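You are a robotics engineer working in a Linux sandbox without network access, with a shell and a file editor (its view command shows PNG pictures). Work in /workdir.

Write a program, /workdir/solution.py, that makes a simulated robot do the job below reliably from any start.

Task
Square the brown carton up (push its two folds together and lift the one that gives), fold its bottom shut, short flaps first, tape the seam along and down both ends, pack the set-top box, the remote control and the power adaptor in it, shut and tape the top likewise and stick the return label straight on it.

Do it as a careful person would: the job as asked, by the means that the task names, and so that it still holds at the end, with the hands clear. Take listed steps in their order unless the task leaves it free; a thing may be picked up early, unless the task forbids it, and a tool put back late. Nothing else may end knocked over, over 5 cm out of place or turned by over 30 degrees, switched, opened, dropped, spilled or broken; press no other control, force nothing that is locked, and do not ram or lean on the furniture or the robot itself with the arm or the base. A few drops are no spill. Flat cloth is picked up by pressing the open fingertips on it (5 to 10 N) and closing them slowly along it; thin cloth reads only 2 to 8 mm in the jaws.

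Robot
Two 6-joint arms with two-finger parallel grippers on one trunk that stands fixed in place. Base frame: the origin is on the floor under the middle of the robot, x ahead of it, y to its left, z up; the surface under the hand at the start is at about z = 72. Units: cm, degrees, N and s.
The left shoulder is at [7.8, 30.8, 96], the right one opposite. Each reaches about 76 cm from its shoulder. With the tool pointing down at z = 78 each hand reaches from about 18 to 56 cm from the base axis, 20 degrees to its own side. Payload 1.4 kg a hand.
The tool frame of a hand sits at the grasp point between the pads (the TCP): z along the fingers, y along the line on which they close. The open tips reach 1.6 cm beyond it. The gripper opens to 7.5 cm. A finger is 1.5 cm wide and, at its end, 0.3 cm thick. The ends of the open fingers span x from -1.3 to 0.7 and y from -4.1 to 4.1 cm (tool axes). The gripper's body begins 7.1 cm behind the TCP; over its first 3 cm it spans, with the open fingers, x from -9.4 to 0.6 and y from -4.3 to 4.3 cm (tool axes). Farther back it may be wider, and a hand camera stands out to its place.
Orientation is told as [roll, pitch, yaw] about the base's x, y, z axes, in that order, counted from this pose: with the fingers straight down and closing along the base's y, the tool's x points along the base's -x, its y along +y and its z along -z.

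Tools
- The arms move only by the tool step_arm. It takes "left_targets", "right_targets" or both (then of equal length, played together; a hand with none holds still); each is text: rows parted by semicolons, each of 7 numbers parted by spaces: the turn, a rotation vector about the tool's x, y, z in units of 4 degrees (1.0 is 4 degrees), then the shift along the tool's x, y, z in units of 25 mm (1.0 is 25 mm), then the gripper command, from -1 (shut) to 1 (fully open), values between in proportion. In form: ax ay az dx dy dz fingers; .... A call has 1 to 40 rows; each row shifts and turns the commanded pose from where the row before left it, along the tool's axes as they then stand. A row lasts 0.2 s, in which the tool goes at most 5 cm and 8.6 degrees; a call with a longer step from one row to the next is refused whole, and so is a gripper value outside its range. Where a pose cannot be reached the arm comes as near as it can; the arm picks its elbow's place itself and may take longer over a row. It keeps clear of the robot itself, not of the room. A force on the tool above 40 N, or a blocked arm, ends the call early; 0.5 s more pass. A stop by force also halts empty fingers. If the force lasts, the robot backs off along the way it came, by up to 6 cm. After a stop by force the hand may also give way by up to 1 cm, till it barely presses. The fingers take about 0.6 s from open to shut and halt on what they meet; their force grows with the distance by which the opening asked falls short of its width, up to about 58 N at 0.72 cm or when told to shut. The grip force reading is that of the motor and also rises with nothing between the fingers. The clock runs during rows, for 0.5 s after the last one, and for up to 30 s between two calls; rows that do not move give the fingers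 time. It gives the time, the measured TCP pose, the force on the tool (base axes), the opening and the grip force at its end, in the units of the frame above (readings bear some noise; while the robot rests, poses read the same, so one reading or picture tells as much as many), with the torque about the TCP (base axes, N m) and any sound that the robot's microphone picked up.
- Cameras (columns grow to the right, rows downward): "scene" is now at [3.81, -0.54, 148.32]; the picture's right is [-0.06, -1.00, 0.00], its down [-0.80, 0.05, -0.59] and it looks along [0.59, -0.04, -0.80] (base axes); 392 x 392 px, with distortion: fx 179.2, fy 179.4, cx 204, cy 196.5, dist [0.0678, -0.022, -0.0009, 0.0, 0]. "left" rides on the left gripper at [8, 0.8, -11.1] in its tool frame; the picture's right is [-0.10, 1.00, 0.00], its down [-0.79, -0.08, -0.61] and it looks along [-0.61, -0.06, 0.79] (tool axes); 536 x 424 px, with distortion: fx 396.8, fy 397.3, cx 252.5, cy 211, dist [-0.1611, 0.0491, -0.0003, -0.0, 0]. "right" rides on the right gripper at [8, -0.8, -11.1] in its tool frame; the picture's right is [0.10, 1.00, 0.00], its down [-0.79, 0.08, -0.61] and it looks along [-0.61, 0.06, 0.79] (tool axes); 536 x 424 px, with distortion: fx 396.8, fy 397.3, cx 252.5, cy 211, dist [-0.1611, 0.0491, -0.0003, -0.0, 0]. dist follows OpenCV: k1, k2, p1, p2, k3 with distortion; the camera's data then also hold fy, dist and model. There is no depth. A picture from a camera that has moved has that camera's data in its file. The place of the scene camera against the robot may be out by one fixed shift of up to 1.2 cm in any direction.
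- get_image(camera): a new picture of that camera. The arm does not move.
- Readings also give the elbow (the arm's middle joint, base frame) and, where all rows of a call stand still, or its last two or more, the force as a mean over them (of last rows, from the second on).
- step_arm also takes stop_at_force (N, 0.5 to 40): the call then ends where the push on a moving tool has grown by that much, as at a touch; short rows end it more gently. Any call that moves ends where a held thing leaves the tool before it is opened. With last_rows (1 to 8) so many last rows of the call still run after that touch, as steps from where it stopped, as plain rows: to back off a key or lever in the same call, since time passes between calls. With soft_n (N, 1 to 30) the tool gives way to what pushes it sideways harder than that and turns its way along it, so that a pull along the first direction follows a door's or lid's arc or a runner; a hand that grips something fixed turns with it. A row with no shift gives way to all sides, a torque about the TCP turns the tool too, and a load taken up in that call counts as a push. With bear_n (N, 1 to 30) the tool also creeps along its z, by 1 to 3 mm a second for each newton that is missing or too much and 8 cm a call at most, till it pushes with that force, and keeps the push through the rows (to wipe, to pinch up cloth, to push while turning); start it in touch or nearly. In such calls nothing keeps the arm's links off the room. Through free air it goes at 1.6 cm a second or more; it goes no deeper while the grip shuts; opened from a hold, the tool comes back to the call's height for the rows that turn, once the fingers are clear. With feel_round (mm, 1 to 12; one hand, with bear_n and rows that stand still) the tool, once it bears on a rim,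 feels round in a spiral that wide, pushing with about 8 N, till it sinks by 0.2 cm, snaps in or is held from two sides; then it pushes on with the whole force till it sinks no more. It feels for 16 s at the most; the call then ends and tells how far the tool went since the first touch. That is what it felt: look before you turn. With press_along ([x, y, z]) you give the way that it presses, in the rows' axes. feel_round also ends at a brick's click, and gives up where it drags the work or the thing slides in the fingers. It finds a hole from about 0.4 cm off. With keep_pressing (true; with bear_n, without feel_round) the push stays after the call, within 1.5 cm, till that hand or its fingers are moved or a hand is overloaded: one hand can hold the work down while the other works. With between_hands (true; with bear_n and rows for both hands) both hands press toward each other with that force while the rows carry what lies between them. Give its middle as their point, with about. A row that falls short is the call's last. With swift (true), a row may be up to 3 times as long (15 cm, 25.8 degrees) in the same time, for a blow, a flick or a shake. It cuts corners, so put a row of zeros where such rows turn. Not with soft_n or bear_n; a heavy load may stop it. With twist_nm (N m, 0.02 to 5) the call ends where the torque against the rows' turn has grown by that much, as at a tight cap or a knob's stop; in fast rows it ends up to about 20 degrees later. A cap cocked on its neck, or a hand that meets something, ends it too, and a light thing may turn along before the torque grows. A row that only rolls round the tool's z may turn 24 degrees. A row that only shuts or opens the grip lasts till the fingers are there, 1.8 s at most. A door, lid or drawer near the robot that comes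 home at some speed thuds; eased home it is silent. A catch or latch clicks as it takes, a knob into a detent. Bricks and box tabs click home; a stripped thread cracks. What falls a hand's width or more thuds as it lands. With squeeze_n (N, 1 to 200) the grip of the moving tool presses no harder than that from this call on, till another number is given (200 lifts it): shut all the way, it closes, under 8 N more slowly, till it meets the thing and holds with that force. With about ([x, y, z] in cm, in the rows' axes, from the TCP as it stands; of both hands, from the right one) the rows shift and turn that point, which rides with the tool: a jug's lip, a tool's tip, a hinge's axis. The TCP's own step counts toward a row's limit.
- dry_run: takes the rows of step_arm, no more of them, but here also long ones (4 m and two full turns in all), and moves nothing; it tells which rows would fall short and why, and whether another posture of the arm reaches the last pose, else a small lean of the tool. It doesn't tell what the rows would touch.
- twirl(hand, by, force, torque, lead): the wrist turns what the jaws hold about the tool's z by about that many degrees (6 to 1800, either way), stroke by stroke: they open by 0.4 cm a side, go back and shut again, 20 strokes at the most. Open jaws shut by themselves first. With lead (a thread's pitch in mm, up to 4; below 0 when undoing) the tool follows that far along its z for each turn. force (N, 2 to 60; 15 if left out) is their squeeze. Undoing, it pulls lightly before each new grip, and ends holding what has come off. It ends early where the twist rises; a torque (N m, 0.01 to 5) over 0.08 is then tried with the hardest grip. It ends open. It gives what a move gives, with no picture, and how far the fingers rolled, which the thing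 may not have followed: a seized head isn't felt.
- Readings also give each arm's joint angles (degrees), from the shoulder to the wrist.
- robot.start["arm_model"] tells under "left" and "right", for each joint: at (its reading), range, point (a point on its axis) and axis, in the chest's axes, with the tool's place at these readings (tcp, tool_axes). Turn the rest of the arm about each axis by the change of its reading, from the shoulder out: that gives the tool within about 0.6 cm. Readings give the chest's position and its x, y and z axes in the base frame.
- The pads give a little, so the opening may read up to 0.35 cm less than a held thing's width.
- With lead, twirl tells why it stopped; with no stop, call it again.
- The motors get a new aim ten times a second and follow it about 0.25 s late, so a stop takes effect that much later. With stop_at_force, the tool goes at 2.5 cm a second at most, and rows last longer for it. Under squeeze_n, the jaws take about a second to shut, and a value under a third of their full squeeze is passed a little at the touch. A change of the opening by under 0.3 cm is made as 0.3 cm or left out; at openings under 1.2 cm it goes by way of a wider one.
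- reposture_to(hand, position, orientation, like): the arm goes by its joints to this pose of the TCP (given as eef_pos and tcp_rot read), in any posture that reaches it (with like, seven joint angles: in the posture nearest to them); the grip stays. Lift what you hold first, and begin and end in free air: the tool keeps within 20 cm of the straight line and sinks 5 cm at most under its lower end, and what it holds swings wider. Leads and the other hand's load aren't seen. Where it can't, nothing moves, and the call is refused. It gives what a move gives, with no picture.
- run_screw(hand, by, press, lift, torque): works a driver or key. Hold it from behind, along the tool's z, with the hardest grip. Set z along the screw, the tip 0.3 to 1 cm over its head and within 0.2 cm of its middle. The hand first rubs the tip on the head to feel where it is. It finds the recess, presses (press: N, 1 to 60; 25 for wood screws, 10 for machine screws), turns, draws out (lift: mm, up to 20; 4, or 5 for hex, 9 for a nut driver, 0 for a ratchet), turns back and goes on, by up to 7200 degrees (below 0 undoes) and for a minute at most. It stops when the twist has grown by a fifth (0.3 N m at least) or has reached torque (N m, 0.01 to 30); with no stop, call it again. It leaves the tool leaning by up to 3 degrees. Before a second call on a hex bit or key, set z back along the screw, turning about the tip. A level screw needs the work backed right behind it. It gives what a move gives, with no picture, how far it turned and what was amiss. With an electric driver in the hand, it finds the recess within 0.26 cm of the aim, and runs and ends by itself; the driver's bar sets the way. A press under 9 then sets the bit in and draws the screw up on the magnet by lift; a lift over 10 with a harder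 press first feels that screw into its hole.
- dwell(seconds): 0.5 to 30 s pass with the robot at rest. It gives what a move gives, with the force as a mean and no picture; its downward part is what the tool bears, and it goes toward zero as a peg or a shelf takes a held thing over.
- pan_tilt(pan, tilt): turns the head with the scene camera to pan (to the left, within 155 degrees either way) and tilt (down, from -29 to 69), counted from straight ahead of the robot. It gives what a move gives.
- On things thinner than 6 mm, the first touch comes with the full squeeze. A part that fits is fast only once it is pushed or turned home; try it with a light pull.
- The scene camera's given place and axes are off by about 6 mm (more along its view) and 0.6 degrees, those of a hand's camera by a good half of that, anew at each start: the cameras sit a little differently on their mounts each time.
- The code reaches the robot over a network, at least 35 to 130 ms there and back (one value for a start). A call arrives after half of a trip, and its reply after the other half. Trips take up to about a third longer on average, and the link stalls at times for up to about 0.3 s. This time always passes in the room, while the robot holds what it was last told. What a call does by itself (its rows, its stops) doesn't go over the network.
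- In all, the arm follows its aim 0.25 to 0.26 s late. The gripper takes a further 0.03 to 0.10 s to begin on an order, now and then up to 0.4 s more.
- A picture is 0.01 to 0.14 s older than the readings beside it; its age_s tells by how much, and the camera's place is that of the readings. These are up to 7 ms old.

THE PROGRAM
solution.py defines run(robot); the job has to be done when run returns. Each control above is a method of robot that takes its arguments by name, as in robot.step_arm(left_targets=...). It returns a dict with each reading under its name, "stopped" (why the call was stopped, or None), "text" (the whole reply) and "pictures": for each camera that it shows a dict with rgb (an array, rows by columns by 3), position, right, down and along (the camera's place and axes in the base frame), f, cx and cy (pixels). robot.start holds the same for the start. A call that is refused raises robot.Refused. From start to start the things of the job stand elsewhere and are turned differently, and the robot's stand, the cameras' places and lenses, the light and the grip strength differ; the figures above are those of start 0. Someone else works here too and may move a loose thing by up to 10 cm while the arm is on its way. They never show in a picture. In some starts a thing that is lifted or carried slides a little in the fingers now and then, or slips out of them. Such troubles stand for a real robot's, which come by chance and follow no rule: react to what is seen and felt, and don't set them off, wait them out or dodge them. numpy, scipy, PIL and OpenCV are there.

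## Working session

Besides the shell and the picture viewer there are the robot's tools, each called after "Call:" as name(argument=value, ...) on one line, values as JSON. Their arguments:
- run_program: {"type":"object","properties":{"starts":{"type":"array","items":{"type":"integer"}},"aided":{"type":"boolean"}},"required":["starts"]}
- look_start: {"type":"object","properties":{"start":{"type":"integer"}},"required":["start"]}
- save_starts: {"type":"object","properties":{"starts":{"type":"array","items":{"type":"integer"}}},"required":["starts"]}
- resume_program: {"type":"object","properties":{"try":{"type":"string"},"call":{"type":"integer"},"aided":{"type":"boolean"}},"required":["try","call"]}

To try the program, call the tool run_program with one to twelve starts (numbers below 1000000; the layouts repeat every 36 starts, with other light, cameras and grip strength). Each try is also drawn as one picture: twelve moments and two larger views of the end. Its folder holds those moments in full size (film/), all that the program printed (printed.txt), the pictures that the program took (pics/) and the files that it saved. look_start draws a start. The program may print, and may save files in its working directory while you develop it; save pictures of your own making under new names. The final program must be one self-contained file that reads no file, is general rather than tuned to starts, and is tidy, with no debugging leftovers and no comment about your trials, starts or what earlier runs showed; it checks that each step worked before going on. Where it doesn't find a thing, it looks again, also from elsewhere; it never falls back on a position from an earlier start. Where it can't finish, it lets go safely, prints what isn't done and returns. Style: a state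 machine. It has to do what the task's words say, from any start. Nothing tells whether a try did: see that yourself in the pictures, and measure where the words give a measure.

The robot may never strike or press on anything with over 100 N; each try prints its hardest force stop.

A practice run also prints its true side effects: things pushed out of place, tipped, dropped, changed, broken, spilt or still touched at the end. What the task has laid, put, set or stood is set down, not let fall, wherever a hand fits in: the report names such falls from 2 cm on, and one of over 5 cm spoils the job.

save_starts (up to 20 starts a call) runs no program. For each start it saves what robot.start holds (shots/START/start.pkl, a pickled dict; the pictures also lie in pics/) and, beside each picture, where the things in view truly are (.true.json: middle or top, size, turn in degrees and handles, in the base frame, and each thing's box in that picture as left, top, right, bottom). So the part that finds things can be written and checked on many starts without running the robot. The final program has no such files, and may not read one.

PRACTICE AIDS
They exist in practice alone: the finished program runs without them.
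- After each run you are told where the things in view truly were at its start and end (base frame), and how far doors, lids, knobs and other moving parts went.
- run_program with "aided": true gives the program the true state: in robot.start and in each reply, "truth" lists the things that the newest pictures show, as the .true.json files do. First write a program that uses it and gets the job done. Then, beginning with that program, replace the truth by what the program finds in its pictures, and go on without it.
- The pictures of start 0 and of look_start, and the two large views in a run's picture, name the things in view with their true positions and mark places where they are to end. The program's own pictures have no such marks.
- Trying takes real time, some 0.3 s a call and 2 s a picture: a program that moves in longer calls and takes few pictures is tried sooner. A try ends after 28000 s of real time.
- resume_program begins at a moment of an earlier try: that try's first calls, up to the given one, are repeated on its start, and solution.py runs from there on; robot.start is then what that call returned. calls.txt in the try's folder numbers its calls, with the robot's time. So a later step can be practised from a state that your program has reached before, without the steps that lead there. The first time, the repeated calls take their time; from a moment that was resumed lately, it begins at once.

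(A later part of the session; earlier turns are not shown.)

```bash
cd /workdir && cat src/ways.py && cat src/bench.py
```

```text
# ---------------------------------------------------------------- the ways of the hands round the carton

class Grasp:
    """A hand's hold on a thing: the TCP's place and the tool's frame, both in the thing's own frame, and the width held."""

    def __init__(self, hand, point, R, width):
        self.hand, self.point, self.R, self.width, self.gap = hand, point, R, width, min(WIDEST, width + 3)
        self.reach = 53 + 28 * norm(level(R[:, 2])) + norm(level(point))

    def aim(self, thing, gap):
        return Aim(level(thing.at, thing.floor) + thing.R @ self.point, thing.R @ self.R, gap)

    def hover(self, thing, gap):
        return self.aim(thing, gap).but(7 * Z)

    def load(self, thing):
        aim = self.aim(thing, 0)
        return Load(placed(thing.balls(), -aim.R.T @ aim.p, aim.R.T), thing.weight, self.R.T @ (thing.middle - self.point))


def dragging_aim(thing, point, R, up=0.0, push=0.0):
    """A fingertip at a point of a thing's own frame, counted from its top."""
    return tip_at(level(thing.at, thing.height + 0.7 * abs(R[2, 0]) + up) + thing.R @ point, R, push=-push * Z)


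def nudge(item, place, hand):
    """A short push of an item towards a place: its goal, the fingertip's point behind the item, and the run-up as a share."""
    goal = item.towards(place, min(1, 9 / norm(place.at - item.at)))
    way = item.R.T @ unit(goal.at - item.at)
    edge = min(item.bulk()[0].size[:2] / 2 / (np.abs(way[:2]) + 1e-6))
    return goal, {hand: -(edge + 0.8) * way - (0.7 * item.size[2] - 0.1) * Z}, -3 / norm(goal.at - item.at)


def squaring_aim(hand, flat, pitch, angle, push=0.0, down=0.0):
    """A fingertip's edge on one fold of the flat carton, level with its crease, as the fold that gives rises by an angle."""
    along, (cos, sin, _) = heading(flat.yaw), heading(angle)
    tip, chord = flat.at + (TABLE + 0.2) * Z - 18.8 * along, unit((22 + 15 * cos) * along + 15 * sin * Z)
    if hand == "left":
        lean, force = 33, push * level(chord) - (0.15 * push + 1.5) * (push > 0) * Z
    else:
        lean, force = -28, -push * chord - down * Z
        tip = tip + (22.6 + 15 * cos) * along + (0.38 + 15 * sin) * Z
    return tip_at(tip, turn(Z, flat.yaw + 90) @ turn(X, -lean) @ turn(Y, -pitch) @ DOWN, push=force)


def leaning_wall(flat):
    """The end wall of a flat carton that is bent past square."""
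    return Block((-24.7, 0, TABLE + 4.2), (15, 25, 0.5), turn(Y, 34)).placed(flat.at, flat.R)


class Stage:
    """The carton on its way to a goal, which may lie a tumble ahead: its bulk, and where and which way it is held.

    It is held by its end walls or, crosswise, by its long ones. For a tumble it is held by its centre of mass, where it follows
    the turn of the hands. It comes down on an edge while moving forward, so that the table tips it the rest of the way.
    One that has balked is held nearer and lower, where its weight helps, and lifted higher."""

    TIPPING, SLIDING = ((0, 0.5, 0), (0, 1.0, -1.2), (0, 1.5, -0.6)), (-1.5, 2.2, -1.5, 2.2)
    TURNS, RUN_UPS = (75, 66, 66), (8, 5, 4)
    TUMBLE = ((0, 0, 0), (0.2, 0.6, 0.25), (0.45, 0.9, 0.5), (0.75, 0.9, 0.75), (1, 0.7, 1), (1, 0, 0.5), (1, -0.3, 0))

    def __init__(self, carton, goal, k, crosswise):
        bulk, point = carton.bulk()[0], self.SLIDING[carton.tumbles] * Z
        step, self.turn, tilt, lift, back = carton.towards(goal, k / 6), 0.0, 0.0, 0.0, 0.0
        if goal.tumbles > carton.tumbles:
            share, lift, back = self.TUMBLE[k] * vec(1, 1, self.RUN_UPS[carton.tumbles])
            step, self.turn, point = carton.towards(goal, share), share * self.TURNS[carton.tumbles], self.TIPPING[carton.tumbles]
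            point, lift = point + carton.balks * vec(0, 0.8, -0.6), lift * (1 + 0.6 * carton.balks)
            tilt = np.interp(k, (4, 5, 6), (self.turn, 0.65 * self.turn + 31.5, 90))
        R, middle = step.R @ turn(X, tilt), bulk.centre - carton.height * Z
        centre = level(step.at - back * step.away, TABLE + np.abs(R[2]) @ bulk.size / 2 - R[2] @ middle + lift)
        self.bulk, self.point = Block(middle, bulk.size).placed(centre, R), centre + R @ point
        self.yaw, self.span = (step.yaw - 90, carton.WIDTH) if crosswise else (step.yaw, carton.LENGTH)


def clamp_aim(hand, R, stage, off=0.0, push=0.0):
    """The end of a finger's back on a wall. R is told in the stage's frame."""
    out = SIDE[hand] * heading(stage.yaw)
    point = stage.point + (stage.span / 2 + 0.6 * abs(R[0, 0]) + off) * out
    return tip_at(point, turn(Z, stage.yaw) @ turn(X, stage.turn) @ R, push=-push * out)


def flap_aim(carton, k, R, angle, off=0.0, push=0.0, inset=0.0):
    """A fingertip on the outer face of a flap, near its free edge. The hands lean apart where the short flaps come closest."""
    hinge, out, length = carton.hinge(k)
    R = turn(np.cross(Z, out), (k < 2) * np.interp(angle, (6, 36, 90, 128, 152), (0, 11, 11, 4, -6))) @ R
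    cos, sin, _ = heading(angle)
    normal = cos * out + sin * Z
    thickness = 0.25 + 0.8 * abs(R[:, 0] @ normal) + 0.3 * abs(R[:, 1] @ normal)
    reach = length - inset - np.interp(angle, (15, 40, 90, 120), (1.7, 1.2, 1.7, 1.4) if k < 2 else (2.4, 2.2, 1.9, 1.9))
    point = hinge + reach * (cos * Z - sin * out) + (off + thickness) * normal
    return tip_at(point - 1.3 * (k < 2) * carton.away, R, push=-push * normal)


SHORT_FLAPS, LONG_FLAPS = {"left": 1, "right": 0}, {"left": 3, "right": 2}
SHORT_FOLD = ((6, 3), (14, 5), (24, 6), (36, 6), (50, 6), (70, 6), (90, 6), (110, 6), (128, 6), (140, 6), (152, 6))
LONG_FOLD = ((6, 3), (14, 6), (24, 8), (36, 8.5), (50, 8.5), (65, 8.5), (80, 9), (90, 10.5))


def flap_block(carton, k, angle, inward):
    """A flap, made thicker on its inner or its outer side."""
    hinge, out, length = carton.hinge(k)
    cos, sin, _ = heading(angle)
    R = np.column_stack([cos * out + sin * Z, np.cross(Z, out), cos * Z - sin * out])
    return Block(hinge + R @ (-1 if inward else 0.7, 0, length / 2), (2, carton.WIDTH if k < 2 else carton.LENGTH, length), R)


TAIL = 0.3
TAPE_START = ((-15, TAIL, -10, 0, 0), (-12.6, TAIL, -10, 1, 0), (-12.4, TAIL, -10, 5, 0))
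TAPE_UP = ((-12.4, TAIL, -10, 5.5, 0), (-12.4, 4.2, -10, 5, 0), (-12.4, 4.9, -10, 2.5, 0), (-12.3, 6.7, -10, 1, 0), (-9.7, 6.9, -9, 0, 0))
TAPE_OVER = ((-9, 6.1, -8, 0, 2), (-9, 6.1, -8, 0, 6))
TAPE_ON = ((-9, 6.1, -8, 0, 7), (1, 6.1, 0, 0, 7))
TAPE_DOWN = ((5.5, 6.1, 10, 0, 7), (7, 6.1, 14, 0, 7), (9.5, 6.1, 48, 0, 6.5), (10.6, 6.1, 49, 0, 5), (13.6, 6.1, 49, 0, 3), (13.6, 3.6, 49, 0, 0),
             (12.4, 3.4, 49, -2, 0), (12.4, 3.4, 49, -4.5, 0))
TAPE_OFF = ((13.5, 0.5, 32, 0, 0), (15.5, 1, 34, 0, 0), (15.5, 9, 30, 0, 0), (4, 10.5, 10, 0, 0), (-8, 10.5, -5, 0, 0))


def roller_aim(carton, along, up, lean, forward=0.0, down=0.0):
    """The hand that has the gun's roller at a point from the carton's middle, the handle leant along the seam."""
    cos, sin, _ = heading(lean)
    gun = np.column_stack([-cos * Z - sin * carton.along, sin * Z - cos * carton.along, -carton.away])
    grip, R = gun @ (Gun.HANDLE - Gun.ROLLER), gun @ Gun.TAPING
    return Aim(carton.centre + along * carton.along + up * Z + grip, R, 0.0, forward * carton.along - down * Z, -R.T @ grip)


def straddle_aim(carton, R, up, push=0.0):
    """Open fingers on both long flaps, by the end of the seam."""
    return tip_at(carton.rim + (6.8 - 0.05 * push) * carton.along + up * Z, R, np.interp(up, (0.7, 3.4), (4.8, 6.8)), -push * Z)


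def steady_aim(carton, R, back, push=0.0):
    """A fingertip on the far flap, behind the gun."""
    return tip_at(carton.rim + carton.along + 5.3 * carton.away + 0.4 * Z + back * unit(Z - 1.5 * R[:, 2]), R, push=-push * Z)


def pinch_frame(side, slant, pitch):
    """One finger above a label and one below, in the label's frame."""
    return turn(Y, pitch) @ turn(Z, slant) @ axes(X, side * Y)


def peeling_aim(feeder, R, back, gap=0.0):
    way = unit(R[:, 2] * (1, 0, 1))
    return tip_at(feeder.point(Label.PINCH - 0.6 * abs(R[0, 0]) * X - back * way), feeder.R @ R, gap)


def label_place(carton, across):
    """Where the label goes: lengthwise on the middle of a long flap."""
    return Label(carton.at + across * carton.away, carton.yaw + 180).but(floor=carton.rim[2], height=carton.rim[2], known=True)


def laying_aim(label, R, up, gap=0.0, back=0.0):
    """The fingers that hold the label's one end so high over its place, while its other end stays put."""
    free = 5 - Label.PINCH[0]
    return tip_at(label.point((5 - math.sqrt(free ** 2 - min(up, 4.2) ** 2) - back) * X + up * Z), label.R @ R, gap)


def dab_aim(label, R, along, across=0.0, up=0.0, push=0.0):
    return tip_at(label.point(vec(along, across, up + 0.7 * abs(R[2, 0]))), R, push=-push * Z)


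def dabs(label, R, rows, columns):
    """The aims of a fingertip that presses on each spot of a grid in turn."""
    return [dab_aim(label, R, along, across, up, push) for along in rows for across in columns
            for up, push in ((1.2, 0), (0, 0), (0, 6), (0, 6), (0, 0), (1.2, 0))]


def packed(item, carton, along, across, floor, yaw):
    return item.but(at=carton.at + along * carton.along + across * carton.away, yaw=carton.yaw + yaw, floor=floor)


def packing_way(grasp, place, carton, lean, gap=0.0):
    """The hand's way down the middle of the open carton and then aside to an item's place, leant off the far flap."""
    last = grasp.aim(place, gap)
    last = tip_at(last.tip + math.sin(math.radians(lean)) * place.width / 2 * Z, turn(carton.along, -lean) @ last.R, gap)
    across = (place.at - carton.at) @ carton.away
    top = carton.rim[2] + carton.LONG_FLAP + 1.5 - place.floor
    middle = -(across - 0.2 * lean) * carton.away
    return [last.but(middle + top * Z), last.but(middle + 6 * Z), last.but(4 * Z), last]


def carton_walls(carton):
    """The four walls of the upright carton, each with its open flap. The long flaps yield a little."""
    blocks = []
    for k in range(4):
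        hinge, out, length = carton.hinge(k)
        thickness, width, aside = (3.3, carton.WIDTH, 1.5) if k < 2 else (0.3, carton.LENGTH, 0.9)
        middle = hinge + (length - carton.DEPTH) / 2 * Z + aside * out
        blocks.append(Block(middle, (thickness, width, length + carton.DEPTH), turn(Z, bearing(out))))
    return blocks


# ---------------------------------------------------------------- knowing where things are

class Moved(Trouble):
    """A thing is no longer where it was when the move was planned."""


class Bench:
    """What is known of the table and the things on it, and the ways to look at them and get to them."""

    def __init__(self, robot):
        self.arms = Arms(robot)
        self.eyes = Eyes(self.arms)
        self.table, self.carton, self.gun, self.feeder = None, FlatCarton(), Gun(), Feeder()
        self.items, self.held, self.reserved = [SetTopBox(), Remote(), Adaptor()], {}, []
        self.label, self.gun_home = None, None

    def things(self):
        """The things that stand on the table."""
        held = [thing for thing, _ in self.held.values()]
        return [thing for thing in (self.carton, self.gun, self.feeder, *self.items) if thing.floor == TABLE and thing not in held]

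    def others(self, *but):
        return [self.table.leaflet] + [block for thing in self.things() if thing.known and thing not in but for block in thing.blocks()]

    def obstacles(self, *but):
        if self.table is None:
            return [Block.between((0, -200, 0), (200, 200, TABLE + 10))]
        beside = Block.between((self.table.front + 5, -200, 0), (200, self.table.right - 8, TABLE + 14))
        return [TABLE_TOP, beside, *self.others(*but)]

    def rest(self, *hands):
        self.arms.travel({hand: rest_aim(hand) for hand in hands or SIDE}, self.obstacles())

    def views(self, *hands):
        return [self.eyes.view(camera) for camera in ("scene", *hands)]

    def cleared(self, view, thing):
        """A view without the other things that could hide a thing or be taken for it."""
        known = [other for other in self.things() if other.known and other is not thing]
        if isinstance(thing, Card):
            known = [other for other in known if other is self.gun or norm(other.at - view.at) < norm(thing.at - view.at)]
        blocks = [block for other in known if other is not self.carton for block in other.blocks()] + [self.table.leaflet] * (thing.name != "carton")
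        view = view.without([block.balls(50) for block in blocks], 0.2)
        if isinstance(thing, Item):
            view.open &= self.table.inside(view.spots(TABLE)) > 0.3
        if self.carton in known and isinstance(self.carton, Carton) and thing.floor == TABLE:
            look = self.carton.look(view)
            view.open &= ~(look.cover(self.carton.faces()) & (cv2.morphologyEx(look.likeness, cv2.MORPH_CLOSE, np.ones((7, 7))) > 0.3))
            view.open &= ~look.cover(self.carton.mouth())
        return view

    def best_fit(self, guesses, views, within):
        """Of some guesses at a thing, the one that fits the views best within some distance of its place; and how well.

        An item shows few edges, so it counts as lying where it did unless another place fits clearly better.
        A hand's camera above the gun has the last word on it, as its handle has to lie exactly in that hand."""
        def rating(thing, looks):
            """How well a placing fits, and by how much another has to fit better."""
            seen, filled = np.array([look.agreement(thing.faces()) for look in looks]).T
            return seen @ filled / max(seen.sum(), 0.5), 0.15 if seen.sum() > 0.6 else 0.4

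        def stays(guess, thing):
            best = [look for look in looks[1:] if look.agreement(guess.faces())[0] > 0.6] or looks
            return thing.way_from(guess) > 1.3 and rating(thing, best)[0] < sum(rating(guess, best))

        spots, found = plan_spots(TABLE), []
        for guess in guesses:
            allowed = (self.table.inside(spots) > -1) & (np.linalg.norm(spots - level(guess.at, TABLE), axis=-1) < within)
            looks = [guess.look(view) for view in views]
            above = [look for look in looks[1:] if look.view.at[2] > guess.height + 14 and look.agreement(guess.faces())[0] > 0.3]
            starts = [guess] * guess.known + [searched(guess, look, allowed) for look in looks[:1] + above]
            for k, start in enumerate(starts):
                if all(start.way_from(before) > 2 for before in starts[:k]):
                    thing = fitted(start, looks)
                    if isinstance(thing, Gun) and above:
                        thing = fitted(thing, above)
                    kept = isinstance(guess, Item) and guess.known and stays(guess, thing)
                    found.append((sum(look.score(thing.faces()) for look in looks), rating(thing, looks)[0], guess if kept else thing))
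        return max(found, key=lambda entry: entry[0])[:0:-1]

    def spot(self, thing, views, guesses=None, within=14.0):
        """Brings what is known of a thing up to date, if the views show it."""
        views = [self.cleared(view, thing) for view in views[:1] + list(filter(thing.shown_by, views[1:]))]
        found, quality = self.best_fit(guesses or [thing], views, within if thing.known else 200)
        if quality >= 0.5:
            thing.__class__, thing.__dict__ = type(found), dict(vars(found), known=True)
        return quality >= 0.5

    def locate(self, thing, views, guesses=None):
        """Finds a thing in the views, else with the arms out of the way, else from close by; an item may have rolled over."""
        if self.spot(thing, views, guesses, 200 if isinstance(thing, Item) else 14):
            return
        self.rest()
        views = self.views()
        if self.spot(thing, views, guesses, 200):
            return
        for hand in SIDE:
            if hand not in self.held:
                target = level(thing.at, TABLE) if thing.known else vec(self.table.front + 25, self.table.left - 44 + 24 * SIDE[hand], TABLE)
                for aim in self.eyes.lookouts(hand, target, self.obstacles(), 2, (30, 48), (25, 80)):
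                    self.arms.travel({hand: aim}, self.obstacles())
                    if self.spot(thing, [self.eyes.view(hand)], guesses, 200):
                        return
                self.rest(hand)
        if not (isinstance(thing, Item) and self.spot(thing, views, [thing.rolled()])):
            raise Trouble(f"the {thing.name} is not to be seen")

    def missing(self, thing, views):
        """Whether the views show a thing's place, and in it some bare table instead of the thing."""
        gone = []
        for view in filter(thing.shown_by, views):
            look = thing.look(self.cleared(view, thing))
            seen, filled = look.agreement(thing.faces())
            if seen > 0.6 and view.takes_in(thing.faces()):
                bare = (1 - neutral(view)) * (1 - look.likeness) * (view.light > 0.3)
                gone.append(filled < 0.5 and bare[look.cover(thing.faces()) & look.view.open].mean() > 0.25)
        return bool(gone) and all(gone)

    def follow(self, things, views):
        """Finds again those of some things that are seen to have left their place; tells whether there were any."""
        moved = False
        for thing in things:
            if thing is not self.carton and thing.shows and self.missing(thing, views):
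                before = thing.but()
                moved |= self.spot(thing, views) and thing.way_from(before) > 2
        return moved

    def look_round(self, guesses=None):
        """Finds the carton, and any other thing that has left its place."""
        views = self.views()
        self.locate(self.carton, views, guesses)
        for thing in self.things():
            if not thing.known:
                self.locate(thing, views)
        self.follow(self.things(), views)
        return views[0]

    def come_to(self, thing, aims, leeway=3.0):
        """Brings the hands to their aims near a thing and looks once more at it."""
        self.arms.travel(aims, self.obstacles())
        self.look_closely(thing, *aims, leeway=leeway)

    def check_unmoved(self, thing):
        seen = thing.but()
        if self.spot(seen, self.views()) and seen.way_from(thing) > 2:
            vars(thing).update(vars(seen))
            raise Moved(f"the {thing.name} has been moved")

    def look_closely(self, thing, *hands, leeway=3.0):
        before = thing.but()
        self.arms.settle(*hands)
        views = self.views(*hands)
        if not self.spot(thing, views) and (thing is self.carton or self.missing(thing, views)):
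            raise Trouble(f"the {thing.name} is not to be seen")
        if thing.way_from(before) > leeway:
            raise Moved(f"the {thing.name} has been moved")
        tips = [level(self.arms.now(hand).tip) for hand in hands]
        if self.follow([other for other in self.things() if other is not thing and cdist([other.at], tips).min() < 22], views):
            raise Moved("a thing near the hands has been moved")
```

```bash
cd /workdir && grep -v "arm can" runs/170*start20/printed.txt | cut -c1-260 | tail -60; ls runs | tail -8
```

```text
gauge 0.7 1.1
40 stow_gun; 63 make_room: flat e[-0.1 -0.2 0.9] w2
90 make_room: flat e[-0.1 -0.1 1.0] w2
120 make_room: flat e[-0.1 -0.1 0.8] w2
136 make_room: flat e[-0.0 -0.1 0.9] w2
138 square: T0 @50,-15,98 e[-0.2 -0.0 -0.1 1.3] w93/95 f-,0,-,0
165 tumble: T0 @45,-15,85 e[-0.3 -0.0 -4.6 1.9] w89/95 f-,0,0,-
179 tumble: T1 @45,-15,86 e[-0.1 -0.0 0.0 3.0] w89/88 f-,0,0,-
181 fetch_gun; lag-2.1..-0.3>152 205 fold_short: T1 @45,-15,86 e[0.3 0.2 0.0 3.1] w88/90 f-,93,0,0
lag-1.2..0.7>90 lag-1.3..1.0>90 a long flap does not go down
232 fold_long: T1 @42,-21,145 e[0.4 0.7 0.0 7.5] w87/90 f100,93,53,4
lag-1.2..0.4>90 280 fold_long: T1 @45,-17,134 e[-0.6 -0.0 0.0 3.1] w87/90 f100,93,53,53
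b0.2/-0.1 b-0.0/6.1 b-1.1/5.8 b-2.2/5.8 #418 right the arm would meet the other arm; short by; ROLL aim 14.6 0.5 5.7 now 14.6 0.5 5.7 shift 1.5 1.9 -0.0 push 0.0 0.0 0.0 tape: the gun has met something
#422 snap; 323 tape: T1 @45,-17,133 e[-0.1 0.5 0.0 0.2] w91/90 f99,95,90,91
b-0.3/0.6 b0.1/6.1 ROLL aim 12.7 0.4 3.5 now 7.4 -1.7 7.1 shift 0.3 0.4 0.1 push -4.5 -0.0 0.0 #502 snap; tape: the gun has met something
432 tape: T1 @45,-17,135 e[-0.2 0.1 0.0 2.4] w91/90 f99,-,90,91
b0.0/1.0 b-0.1/6.1 ROLL aim 12.4 -0.2 3.3 now 7.3 -2.0 7.2 shift -0.0 -0.2 -0.1 push -4.5 -0.0 0.0 #588 snap; tape: the gun has met something
515 tape: T1 @46,-17,135 e[-0.1 0.2 0.0 1.5] w91/90 f99,-,90,91
b-0.1/0.7 b-0.1/6.1 #672 snap; ROLL aim 12.5 -0.0 3.3 now 7.2 -1.9 7.0 shift 0.1 -0.0 -0.1 push -4.5 -0.0 0.0 tape: the gun has met something
602 tape: T1 @46,-17,134 e[0.0 -0.3 0.0 0.4] w91/90 f99,-,90,91
b-0.0/0.9 b0.2/6.1 ROLL aim 12.4 -0.3 3.6 now 7.3 -1.9 7.7 shift 0.0 -0.3 0.2 push -4.5 -0.0 0.0 #760 snap; tape: the gun has met something
686 tape: T1 @46,-17,136 e[-0.3 0.1 0.0 2.5] w91/90 f99,-,90,91
b-0.1/1.4 b0.2/6.1 ROLL aim 12.5 -0.3 3.6 now 7.4 -1.8 7.9 shift 0.1 -0.3 0.2 push -4.5 -0.0 0.0 #850 snap; tape: the gun has met something
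774 tape: T1 @46,-17,135 e[0.5 -0.5 0.0 0.6] w91/90 f99,-,90,-
b0.3/0.7 b0.2/6.1 ROLL aim 12.1 0.0 3.6 now 7.0 -1.7 7.4 shift -0.3 0.0 0.2 push -4.5 -0.0 0.0 #937 snap; tape: the gun has met something
863 tape: T1 @45,-16,136 e[-0.3 0.5 0.0 1.8] w91/90 f99,-,91,91
b-0.0/1.3 b0.0/6.1 ROLL aim 12.4 -0.2 3.4 now 7.4 -1.9 7.5 shift 0.0 -0.2 0.0 push -4.5 -0.0 0.0 #1023 snap; tape: the gun has met something
951 tape: T1 @45,-17,136 e[-0.4 0.2 0.0 1.7] w91/90 f99,-,90,91
b-0.0/0.6 b0.2/6.1 #1108 snap; ROLL aim 12.4 0.0 3.6 now 7.2 -1.8 7.3 shift 0.0 0.0 0.2 push -4.5 -0.0 0.0 tape: the gun has met something
gave up
1037 tape: T1 @46,-17,136 e[0.2 0.4 0.0 1.5] w91/90 f99,-,91,91
Not done: shut and tape its bottom
169_start32
169_start34
170_start15
170_start17
170_start20
170_start21
170_start22
170_start34
```

```bash
cd /workdir && grep -v "arm can" runs/170*start21/printed.txt | cut -c1-260 | tail -50; cat src/dev.py | head -120
```

```text
gauge 0.6 0.0
40 stow_gun; 65 make_room: flat e[-0.0 -0.0 -0.2] w2
95 make_room: flat e[-0.1 2.4 1.8] w2
110 make_room: flat e[0.0 0.2 -1.0] w2
136 make_room: flat e[-0.1 0.0 -0.4] w2
make_room: the carton has not followed the fingers
152 make_room: flat e[-0.1 -0.0 -0.5] w2
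171 make_room: flat e[-0.1 -0.0 -0.6] w2
173 square: T0 @50,-15,96 e[-0.0 0.2 -0.1 0.1] w93/95 f-,0,-,0
198 tumble: T0 @47,-15,85 e[-0.5 0.2 -4.6 1.9] w91/94 f-,0,0,-
214 tumble: T1 @47,-15,88 e[-0.2 0.4 0.0 4.8] w91/91 f-,0,0,-
216 fetch_gun; lag-2.1..0.0>152 244 fold_short: T1 @48,-15,86 e[0.5 0.8 0.0 3.3] w89/90 f-,92,0,-
lag-0.8..-0.0>90 lag-3.1..-0.0>90 a long flap does not go down
271 fold_long: ?
lag-3.5..-0.1>90 a long flap does not go down
322 fold_long: ?
lag-3.6..-0.2>90 a long flap does not go down
365 fold_long: ?
lag-2.9..0.1>90 a long flap does not go down
405 fold_long: ?
lag-3.2..-0.0>90 a long flap does not go down
448 fold_long: T1 @49,-15,133 e[-0.4 -0.1 0.0 0.3] w92/90 f-,92,1,-
lag-3.2..0.1>90 a long flap does not go down
489 fold_long: T1 @49,-15,134 e[-0.4 -0.1 0.0 0.2] w91/90 f-,92,2,-
lag-3.1..-0.0>90 a long flap does not go down
528 fold_long: ?
lag-1.3..0.5>90 a long flap does not go down
569 fold_long: ?
lag-3.3..0.1>90 a long flap does not go down
610 fold_long: T1 @49,-15,133 e[-0.4 -0.2 0.0 -0.2] w92/90 f-,91,5,-
Not done: shut and tape its bottom


import pickle, base64, time, io, zlib
np.set_printoptions(precision=2, suppress=True, linewidth=200)
def f1(v): return ' '.join('%.1f' % x for x in np.ravel(v))
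def to_rpy(R): return Rotation.from_matrix(R @ DOWN).as_euler("xyz", degrees=True)
def frame(T):
    g = lambda n: T.get('brown carton ' + n if n else 'brown carton')
    u = next(vec(*g(n)['axis']) * s for n, s in (('back bottom flap', 1), ('front bottom flap', -1), ('back top flap', -1), ('front top flap', 1)) if g(n))
    v = next(-vec(*g(n)['axis']) for n in ('left wall', 'back wall', 'right wall') if g(n))
    u = unit(u); v = unit(v - (v @ u) * u); w = np.cross(u, v)
    cs = [vec(*g(n)['centre']) + o for n, o in (('left wall', 11.15 * u), ('right wall', -11.15 * u)) if g(n)] or [vec(*g(n)['centre']) + o for n, o in (('back wall', -7.7 * w), ('', 7.7 * w)) if g(n)]
    return np.mean(cs, 0), u, v, w
class Spy:
    def __init__(s, robot, n=0): s.shots = []; s._r, s.n, s.start, s.T, s.log, s.Refused = robot, n, robot.start, {}, [], robot.Refused
    def __getattr__(s, k):
        f = getattr(s._r, k)
        def g(*a, **kw):
            s.n += 1; r = f(*a, **kw)
            if k == 'get_image': s.shots = getattr(s, 'shots', []) + [(kw['camera'], {t['name']: t for t in r.get('truth') or []})]
            if r.get('truth'): s.T = {t['name']: t for t in r['truth']}; s.log.append((s.n, s.T))
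            if r.get('stopped'): print('STOP', s.n, 'F', f1(r['left_force']), '/', f1(r['right_force']), r['stopped'].replace('the force on the tool passed its limit','force')[11:].split(' (the read')[0].split(';')[0])
            for l in r.get('text', '').split('\n'):
                if 'out of reach' in l:
                    if s.n > s.__dict__.get('short', -9) + 3: print('#%d' % s.n, l[:5], l.split(': ', 2)[-1][:42], end='; ')
                    s.short = s.n
                elif 'heard' in l and set(l[7:].split(', ')) != {'rip'}: print('#%d' % s.n, l[7:50], end='; ')
            s.last = r
            return r
        return g
class Plain(pickle.Pickler):
    def reducer_override(s, o):
        if isinstance(o, Spy): return str, ('ROBOT',)
        if type(o).__module__ == Aim.__module__ and not isinstance(o, type) and hasattr(o, '__dict__') and not callable(o): return dict, ({'__cls': type(o).__name__, '__d': o.__dict__},)
        return NotImplemented
def revive(o, robot, seen=None):
    seen = {} if seen is None else seen
    if isinstance(o, str) and o == 'ROBOT': return robot
    if isinstance(o, dict):
        if '__cls' in o:
            if id(o) not in seen:
                seen[id(o)] = x = object.__new__(globals()[o['__cls']]); x.__dict__.update(revive(o['__d'], robot, seen))
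                if isinstance(x, Carton): x.__dict__.setdefault('balks', 0)
                if isinstance(x, Block): x.__init__(x.centre, x.size, x.R)
                if isinstance(x, Grasp): x.__init__(x.hand, x.point, x.R, getattr(x, "width", 2.2))
            return seen[id(o)]
        return {k: revive(v, robot, seen) for k, v in o.items()}
    if isinstance(o, (list, tuple)): return type(o)(revive(v, robot, seen) for v in o)
    return o
RESUME = []; AWAY = True; SPOTS = []
QUIET = ('stow_gun', 'fetch_gun', 'peel', 'stick', 'return_gun'); STOP_AT = None; MOST_TROUBLES = 0; TRACE = SLOW = SHOW = ()
class Dev(Job):
    def let_go(s):
        s.troubles = getattr(s, 'troubles', 0) + 1
        if s.troubles > MOST_TROUBLES: s.say('gave up'); s.gave_up = True; return
        super().let_go()
    def views(s, *hands):
        vs = super().views(*hands)
        for k, v in enumerate(vs): v.shot = len(s.arms.robot.shots) - len(vs) + k
        return vs
    def best_fit(s, guesses, views, within):
        r = super().best_fit(guesses, views, within)
        if all(hasattr(v, 'shot') for v in views):
            T = {}
            for v in views: T.update(s.arms.robot.shots[v.shot][1])
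            rec = dict(n=s.arms.robot.n, state=s.name, guesses=guesses, within=within, found=r[0], quality=r[1], T=T, gauge=s.gauge, table=s.table,
                       views=[(v.shot, v.at, v.R, np.packbits(v.open), s.eyes.colour[s.arms.robot.shots[v.shot][0]]) for v in views])
            b = io.BytesIO(); Plain(b).dump(rec); SPOTS.append(zlib.compress(b.getvalue()))
        return r
    def undone(s): return super().undone()[:1]
    def finish(s):
        pickle.dump((len(getattr(s.arms.robot, 'shots', [])), SPOTS), open('spots.pkl', 'wb'))
        if AWAY:
            try: s.arms.robot.pan_tilt(pan=150, tilt=-20)
            except Exception: pass
    def say(s, *a, **k): print(*a, flush=True, **k)
    def true_carton(s):
        T = s.arms.robot.T
        try: c, u, v, w = frame(T)
        except Exception: return '?'
        g = lambda n: T.get('brown carton ' + n, {}).get('now')
        sk = g('left wall') or g('right wall') or 180 - (g('back wall') or 180)
        if isinstance(s.carton, FlatCarton):
            if 'brown carton inside' not in T: return 'flat? w%.0f' % sk
            t = T['brown carton inside']; return 'flat e[%s %.1f] w%.0f' % (f1((s.carton.at - vec(*t['top']) - 4.2 * heading(t['yaw'] + 90) - 7.5 * heading(t['yaw']) - s.gauge)[:2]), s.carton.yaw - t['yaw'], sk)
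        end = 'bottom' if s.carton.tumbles < 2 else 'top'
        fl = ','.join('-' if g(f'{n} {end} flap') is None else '%.0f' % g(f'{n} {end} flap') for n in ('left', 'right', 'front', 'back'))
        return 'T%d @%.0f,%.0f,%.0f e[%s %.1f] w%.0f/%.0f f%s' % (s.carton.tumbles, *s.carton.at[:2], s.carton.yaw, f1(s.carton.centre - c - s.gauge), wrap(s.carton.yaw - bearing(u), 180), sk, 90 + s.carton.skew, fl)
    def bend(s, flaps, *a):
        lag = s.arms.lag; seen = []
        s.arms.lag = lambda h: (seen.append(lag(h)), seen[-1])[1]
        try: r = super().bend(flaps, *a)
        finally: del s.arms.lag
        s.say('lag%.1f..%.1f>%d' % (min(seen or [0]), max(seen or [0]), r), end=' '); return r
    def go(s, ways, **o):
        try: super().go(ways, **o)
        finally:
            if s.name in TRACE:
                last = {h: w[-1] if isinstance(w, list) else w for h, w in ways.items()}
                s.say(s.arms.robot.n, ' | '.join('%s z%.1f d[%s] P[%s] F[%s] r%.0f' % (h[0], s.arms.now(h).tip[2], f1(s.arms.now(h).p + s.arms.now(h).R @ a.at - a.point), ' '.join('%.0f' % x for x in a.push), ' '.join('%.0f' % x for x in s.arms.reply[h + '_force']), norm(rotvec(s.arms.now(h).R @ a.R.T))) for h, a in last.items()))
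            if s.name in SHOW: s.arms.robot.get_image(camera='scene'); s.say('   ', s.tilt())
    def through(s, stops, **o):
        if s.name in SLOW:
            for x in stops: s.go(x, **{k: v for k, v in o.items() if k != 'hold'}); s.arms.robot.get_image(camera='scene'); s.say('   ', s.tilt())
        else: super().through(stops, **o)
    def tilt(s):
        try: c, u, v, w = frame(s.arms.robot.T); return 'c[%s] v[%s] %s' % (f1(c + s.gauge), f1(v), s.true_carton().split(' w')[1])
        except Exception: return '?'
    def onlabel(s):
        T = s.arms.robot.T; L = T.get('return label')
        try: c, u, v, w = frame(T); u = u * np.sign(u @ s.carton.along)
        except Exception: return '?'
        return L and 'L[%s] y%.0f t%s' % (f1(np.array([u, np.cross(u, Z), Z]) @ (vec(*L['centre']) - c)), wrap(L['yaw'] - 90 - bearing(u), 180), L.get('tilt'))
    def inbox(s):
        T = s.arms.robot.T; c = s.carton
        return ' '.join('%s[%s %.0f]' % (t.name[:3], f1(np.array([c.along, c.away, Z]) @ (vec(*T[t.name]['centre']) + s.gauge - level(c.at, TABLE))), wrap(T[t.name]['yaw'] - c.yaw, 180)) for t in s.items if t.name in T and t.floor > TABLE)
    def step(s, state):
        s.name = name = state.__name__; n = s.arms.robot.n
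        b = io.BytesIO(); Plain(b).dump((s, name)); open('mark_%d.pkl' % n, 'wb').write(zlib.compress(b.getvalue()))
        s.count[name] = s.count.get(name, 0) + 1
```

```bash
cd /workdir && grep -n "def lookouts" -A22 src/eyes.py; grep -n "def move" -A45 src/arms.py | head -110; grep -n "def lag" -A8 src/arms.py
```

```text
72:    def lookouts(self, hand, target, blocks, count, distances=(27, 40), slopes=(35, 85)):
73-        """Free poses from which a hand sees the target, as unlike each other as can be."""
74-        rng, found, other = np.random.default_rng(0), [], self.arms.balls(OTHER[hand])
75-        for _ in range(4000):
76-            way, slope = heading(bearing(shoulder(hand) - target) + rng.uniform(-80, 80)), heading(rng.uniform(*slopes))
77-            aim = self.aim_at(hand, target, target + rng.uniform(*distances) * (slope[0] * way + slope[1] * Z), rng.uniform(-70, 70))
78-            if margin(hand, aim) > 8 and room(hand, aim, blocks, other=other) > 1.5:
79-                found.append(aim)
80-            if len(found) == 8 * count:
81-                break
82-        if len(found) < count:
83-            raise Trouble(f"the {hand} hand finds no place to look from")
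84-        found.sort(key=lambda aim: norm(aim.p - target))
85-        angles, picked = np.array([solve_arm(hand, aim.p, aim.R)[0] for aim in found]), [0]
86-        while len(picked) < count:
87-            picked.append(int(cdist(angles, angles[picked]).min(1).argmax()))
88-        return [found[k] for k in sorted(picked, key=lambda k: angles[k, 5])]
89-
90-    def calibrate(self, flat, blocks):
91-        """Lets both hands look at the flat carton from many sides; finds the joints' offsets and the cameras' errors.
92-
93-        Returns the carton as it lies in the shared frame, or None if the pictures do not agree."""
94-        arms, shots = self.arms, [("scene", *self.picture("scene"))]
127:    def move(self, ways, speed=3.0, spin=7.0, hold=0):
128-        """Straight moves through one or more aims for each hand; speed and spin are those of one row."""
129-        ways = {hand: way if isinstance(way, list) else [way] for hand, way in ways.items()}
130-        steps, before = {hand: [] for hand in ways}, dict(self.aim)
131-        for aims in zip(*ways.values()):
132-            count = max(math.ceil(max(norm(aim.p - before[hand].p) / speed, norm(rotvec(before[hand].R.T @ aim.R)) / spin,
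133-                                      norm(aim.push - before[hand].push) / 3.0, 0.1)) for hand, aim in zip(ways, aims))
134-            for hand, aim in zip(ways, aims):
135-                steps[hand] += [before[hand].towards(aim, k / count) for k in range(1, count + 1)]
136-                before[hand] = aim
137-        return self.play({hand: s + s[-1:] * hold for hand, s in steps.items()})
138-
139-    def swing_steps(self, hand, way, goal, speed=4.0):
140-        """The aims of a move by the joints, with a short halt at each corner."""
141-        steps, q0 = [], self.last_q[hand]
142-        for q1 in way:
143-            poses = [arm_pose(hand, q0 + (q1 - q0) * k / 8) for k in range(9)]
144-            count = math.ceil(8 / speed * max(max(norm(p1 - p0), norm(rotvec(R0.T @ R1)) / 1.9, 0.01)
145-                                              for (p0, R0), (p1, R1) in zip(poses, poses[1:])))
146-            steps += [Aim(*arm_pose(hand, q0 + (q1 - q0) * min(k / count, 1))) for k in range(1, count + 2)]
147-            q0 = q1
148-        return steps[:-1] + [goal]
149-
150-    def settle(self, *hands, tolerance=0.2, tries=3):
151-        """Corrects what is left between the aims and the measured poses, in free air."""
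152-        for _ in range(tries):
153-            off = [hand for hand in hands if norm(self.now(hand).point - self.aim[hand].point) > tolerance]
154-            if not off:
155-                return
156-            for hand in off:
157-                error = np.clip(self.last_q[hand] - self.angles(hand), -3, 3)
158-                wanted = np.where(np.abs(error) > 0.12, np.sign(error) * FRICTION_LAG, self.lead[hand])
159-                turned = np.abs(wanted - self.lead[hand]) > FRICTION_LAG
160-                self.trim[hand] = np.clip(self.trim[hand] + np.where(turned, 0.6, 0.9) * error, -4, 4)
161-                self.lead[hand] = np.where(turned, 0.6 * wanted, self.lead[hand])
162-            self.play({hand: [self.aim[hand]] for hand in off})
163-
164-    def grip(self, hand, gap):
165-        return self.play({hand: [self.aim[hand].but(gap=gap)] * 4})
166-
167-    def dwell(self, seconds):
168-        self.reply = self.robot.dwell(seconds=seconds)
169-
170-    def travel(self, goals, blocks):
171-        """Swings the hands to their aims, round the blocks and round each other."""
172-        stands = {hand: self.balls(hand) for hand in SIDE}
61:    def lag(self, hand):
62-        """How far a pushing hand has stayed short of its aim."""
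63-        return float((self.aim[hand].point - self.now(hand).point) @ unit(self.aim[hand].push))
64-
65-    def balls(self, hand):
66-        return arm_balls(hand, self.now(hand), self.load[hand].balls)
67-
68-    def resync(self, hand):
69-        """Takes up the measured pose as the one to go on from."""
```

```bash
cd /workdir && sed -n 120,175p src/dev.py; cat mk.sh; ls runs/170_start21 runs/170_start21/film; grep -n "def hinge" -A10 src/things.py; grep -n "def plan_folding" -A28 src/plans.py; sed -n 271,325p runs/170_start21/calls.txt | cut -c1-60 | tr '\n' ';'
```

```text
        s.count[name] = s.count.get(name, 0) + 1
        if getattr(s, 'gave_up', 0) or any(x in (name, (name, s.count[name])) for x in (STOP_AT if isinstance(STOP_AT, list) else [STOP_AT])): return None
        try: return super().step(state)
        except Exception as e:
            import traceback; s.say('CRASH', repr(e)[:200], [(f.name, f.line[:50]) for f in traceback.extract_tb(e.__traceback__)[-3:]])
        finally:
            if name == 'survey' and 'brown carton inside' in s.arms.robot.T:
                t = s.arms.robot.T['brown carton inside']; s.gauge = level(s.carton.at - vec(*t['top']) - 4.2 * heading(t['yaw'] + 90) - 7.5 * heading(t['yaw'])); s.say('gauge', f1(s.gauge[:2]))
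            elif s.arms.robot.T and name == 'pack': s.say('%d pack:' % n, s.true_carton(), s.inbox())
            elif s.arms.robot.T and name == 'press': s.say('%d press:' % n, s.onlabel())
            elif s.arms.robot.T and name in QUIET: s.say('%d %s;' % (n, name), end=' ')
            elif s.arms.robot.T: s.say('%d %s:' % (n, name), s.true_carton())
            else: s.say('%d %s' % (n, name), end='; ')
_bear, _roll = Roller.bear, Roller.roll
def bear(s, *rows):
    b = s.shift; h = _bear(s, *rows); print('b%.1f/%.1f' % ((b - s.shift) @ unit(s.arms.aim['right'].push), s.height()), end=' '); return h
def roll(s, *rows):
    try: return _roll(s, *rows)
    except Trouble:
        a = s.arms; c = s.carton; F = np.array([c.along, c.away, Z]); print('ROLL aim', f1(F @ (a.aim['right'].point - c.centre)), 'now', f1(F @ (a.now('right').point - c.centre)), 'shift', f1(F @ s.shift), 'push', f1(F @ a.aim['right'].push), end=' '); raise
Roller.bear, Roller.roll = bear, roll
def run(robot):
    spy = Spy(robot)
    for t, n, blob in RESUME:
        if abs(robot.start['t'] - t) < 0.3 or len(RESUME) == 1:
            spy.n = n; job, name = revive(pickle.loads(zlib.decompress(base64.b64decode(blob))), spy); job.arms.reply = robot.start; job.count = {}; job.troubles = job.mishaps = 0; job.visits = collections.Counter()
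            job.run(getattr(job, name)); return job.finish()
    job = Dev(spy); job.gauge = np.zeros(3); job.count = {}
    job.run(job.survey); job.finish()
#!/bin/bash
# mk.sh 'python lines' [runs/DIR:call ...]
(for f in $(cat parts) dev; do cat src/$f.py; done; [ -f ex/cur.py ] && cat ex/cur.py; echo "$1") > solution.py; shift
for m in "$@"; do d=$(ls -d runs/${m%%:*}); n=${m##*:}; t=$(grep "^$n " $d/calls.txt | cut -d" " -f2); echo "RESUME.append(($t, $n, '$(base64 -w0 $d/mark_$n.pkl)'))" >> solution.py; done
python -c "import ast;ast.parse(open('solution.py').read())"
runs/170_start21:
calls.txt
film
film.png
mark_0.pkl
mark_110.pkl
mark_136.pkl
mark_152.pkl
mark_171.pkl
mark_173.pkl
mark_198.pkl
mark_214.pkl
mark_216.pkl
mark_244.pkl
mark_271.pkl
mark_322.pkl
mark_365.pkl
mark_40.pkl
mark_405.pkl
mark_448.pkl
mark_489.pkl
mark_528.pkl
mark_569.pkl
mark_610.pkl
mark_65.pkl
mark_95.pkl
pics
printed.txt
solution.py
spots.pkl

runs/170_start21/film:
00_0s.png
01_160s.png
02_333s.png
03_540s.png
04_629s.png
05_734s.png
06_861s.png
07_939s.png
08_972s.png
09_1043s.png
10_1108s.png
11_1184s.png
175:    def hinge(self, k):
176-        """The middle of a flap's hinge, the way out over its wall, and the flap's length."""
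177-        out = self.R @ self.OUTWARD[k]
178-        return self.rim + out * ((self.LENGTH if k < 2 else self.WIDTH) / 2 - 0.2), out, self.SHORT_FLAP if k < 2 else self.LONG_FLAP
179-
180-
181-class Item(Thing):
182-    """One of the things to pack: a box, known by its top face.
183-
184-    Its berth in the carton is told by how far along it may lie, how far across and up, by its turn, and by the lean of
185-    the hand that puts it there. The short flaps are bent far down, so only a low thing may lie off the middle."""
79:    def plan_folding(self, carton, flaps):
80-        """flaps tells which hand folds which flap."""
81-        def trials(hand, R):
82-            k = flaps[hand]
83-            hinge, out, _ = carton.hinge(k)
84-            wall = Block(hinge - 6.2 * Z - out, (2, carton.WIDTH if k < 2 else carton.LENGTH, 10), turn(Z, bearing(out)))
85-            standing = [flap_block(carton, j, -8, False) for j in (2, 3) if k < 2]
86-            for angle in (145 if k < 2 else 92, 0, 45, 80):
87-                yield flap_aim(carton, k, R, angle), [flap_block(carton, k, angle, True), wall, *standing]
88-            yield flap_aim(carton, k, R, 0, 2.5).but(3 * Z), [flap_block(carton, k, 0, True), *standing]
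89-            if k >= 2:
90-                yield flap_aim(carton, k, R, 6, inset=2.2), [flap_block(carton, k, 6, True), wall]
91-
92-        def frames(hand, k):
93-            hinge, out, _ = carton.hinge(k)
94-            if k < 2:
95-                return [axes(leaning(out, lean, -carton.away, pitch), -carton.away) for pitch in (19, 15, 24, 29) for lean in (9, 5, 14)]
96-            return [R for R in postures(hand, hinge, range(20, 70, 7), (0, 30, -30, 60, -60, 90, -90)) if -0.85 < R[:, 2] @ out / -R[2, 2] < -0.3]
97-
98-        return self.frames({hand: frames(hand, k) for hand, k in flaps.items()}, trials, self.obstacles(self.carton), 0.7 if flaps is SHORT_FLAPS else 1.2)
99-
100-    def plan_taping(self, carton):
101-        """The left hand's frames while it straddles the seam and while it steadies the carton.
102-
103-        The robot refuses commands that bring the right palm near the left arm's links, so these are kept well apart."""
104-        blocks, body = self.obstacles(self.carton, self.gun), [carton.body()]
105-        gun = Grasp("right", *next(self.gun.holds())).load(self.gun)
106-        first, second = ([roller_aim(carton, *row) for row in rows] for rows in ((TAPE_START[0], *TAPE_UP[::2], TAPE_OVER[1], *TAPE_ON), TAPE_DOWN + TAPE_OFF))
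107-        gun_room = min(min(room("right", aim, blocks, held=gun.balls), room("right", aim, body)) for aim in first + second)
271 439.8 s step_arm;272 439.9 s get_image;273 457.6 s step_arm;274 458.4 s step_arm;275 459.2 s step_arm;276 460.1 s step_arm;277 460.2 s get_image;278 460.3 s get_image;279 460.4 s get_image;280 461.7 s step_arm;281 462.5 s step_arm;282 463.5 s step_arm;283 464.3 s step_arm;284 466.4 s step_arm;285 468.8 s step_arm;286 471.6 s step_arm;287 473.6 s step_arm;288 478.3 s step_arm;289 478.4 s get_image;290 484.5 s step_arm;291 485.3 s step_arm;292 486.1 s step_arm;293 486.2 s get_image;294 486.4 s get_image;295 486.5 s get_image;296 488.0 s step_arm;297 489.1 s step_arm;298 489.9 s step_arm;299 490.9 s step_arm;300 491.7 s step_arm;301 492.8 s step_arm;302 493.8 s step_arm;303 494.6 s step_arm;304 495.7 s step_arm;305 496.8 s step_arm;306 497.9 s step_arm;307 498.9 s step_arm;308 499.7 s step_arm;309 500.9 s step_arm;310 501.7 s step_arm;311 502.8 s step_arm;312 503.6 s step_arm;313 504.5 s step_arm;314 505.5 s step_arm;315 506.6 s step_arm;316 507.6 s step_arm;317 508.7 s step_arm;318 509.5 s step_arm;319 530.1 s dwell;320 534.2 s step_arm;321 539.5 s step_arm;322 539.6 s get_image;323 539.9 s get_image;324 546.5 s step_arm;325 547.5 s step_arm;
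```

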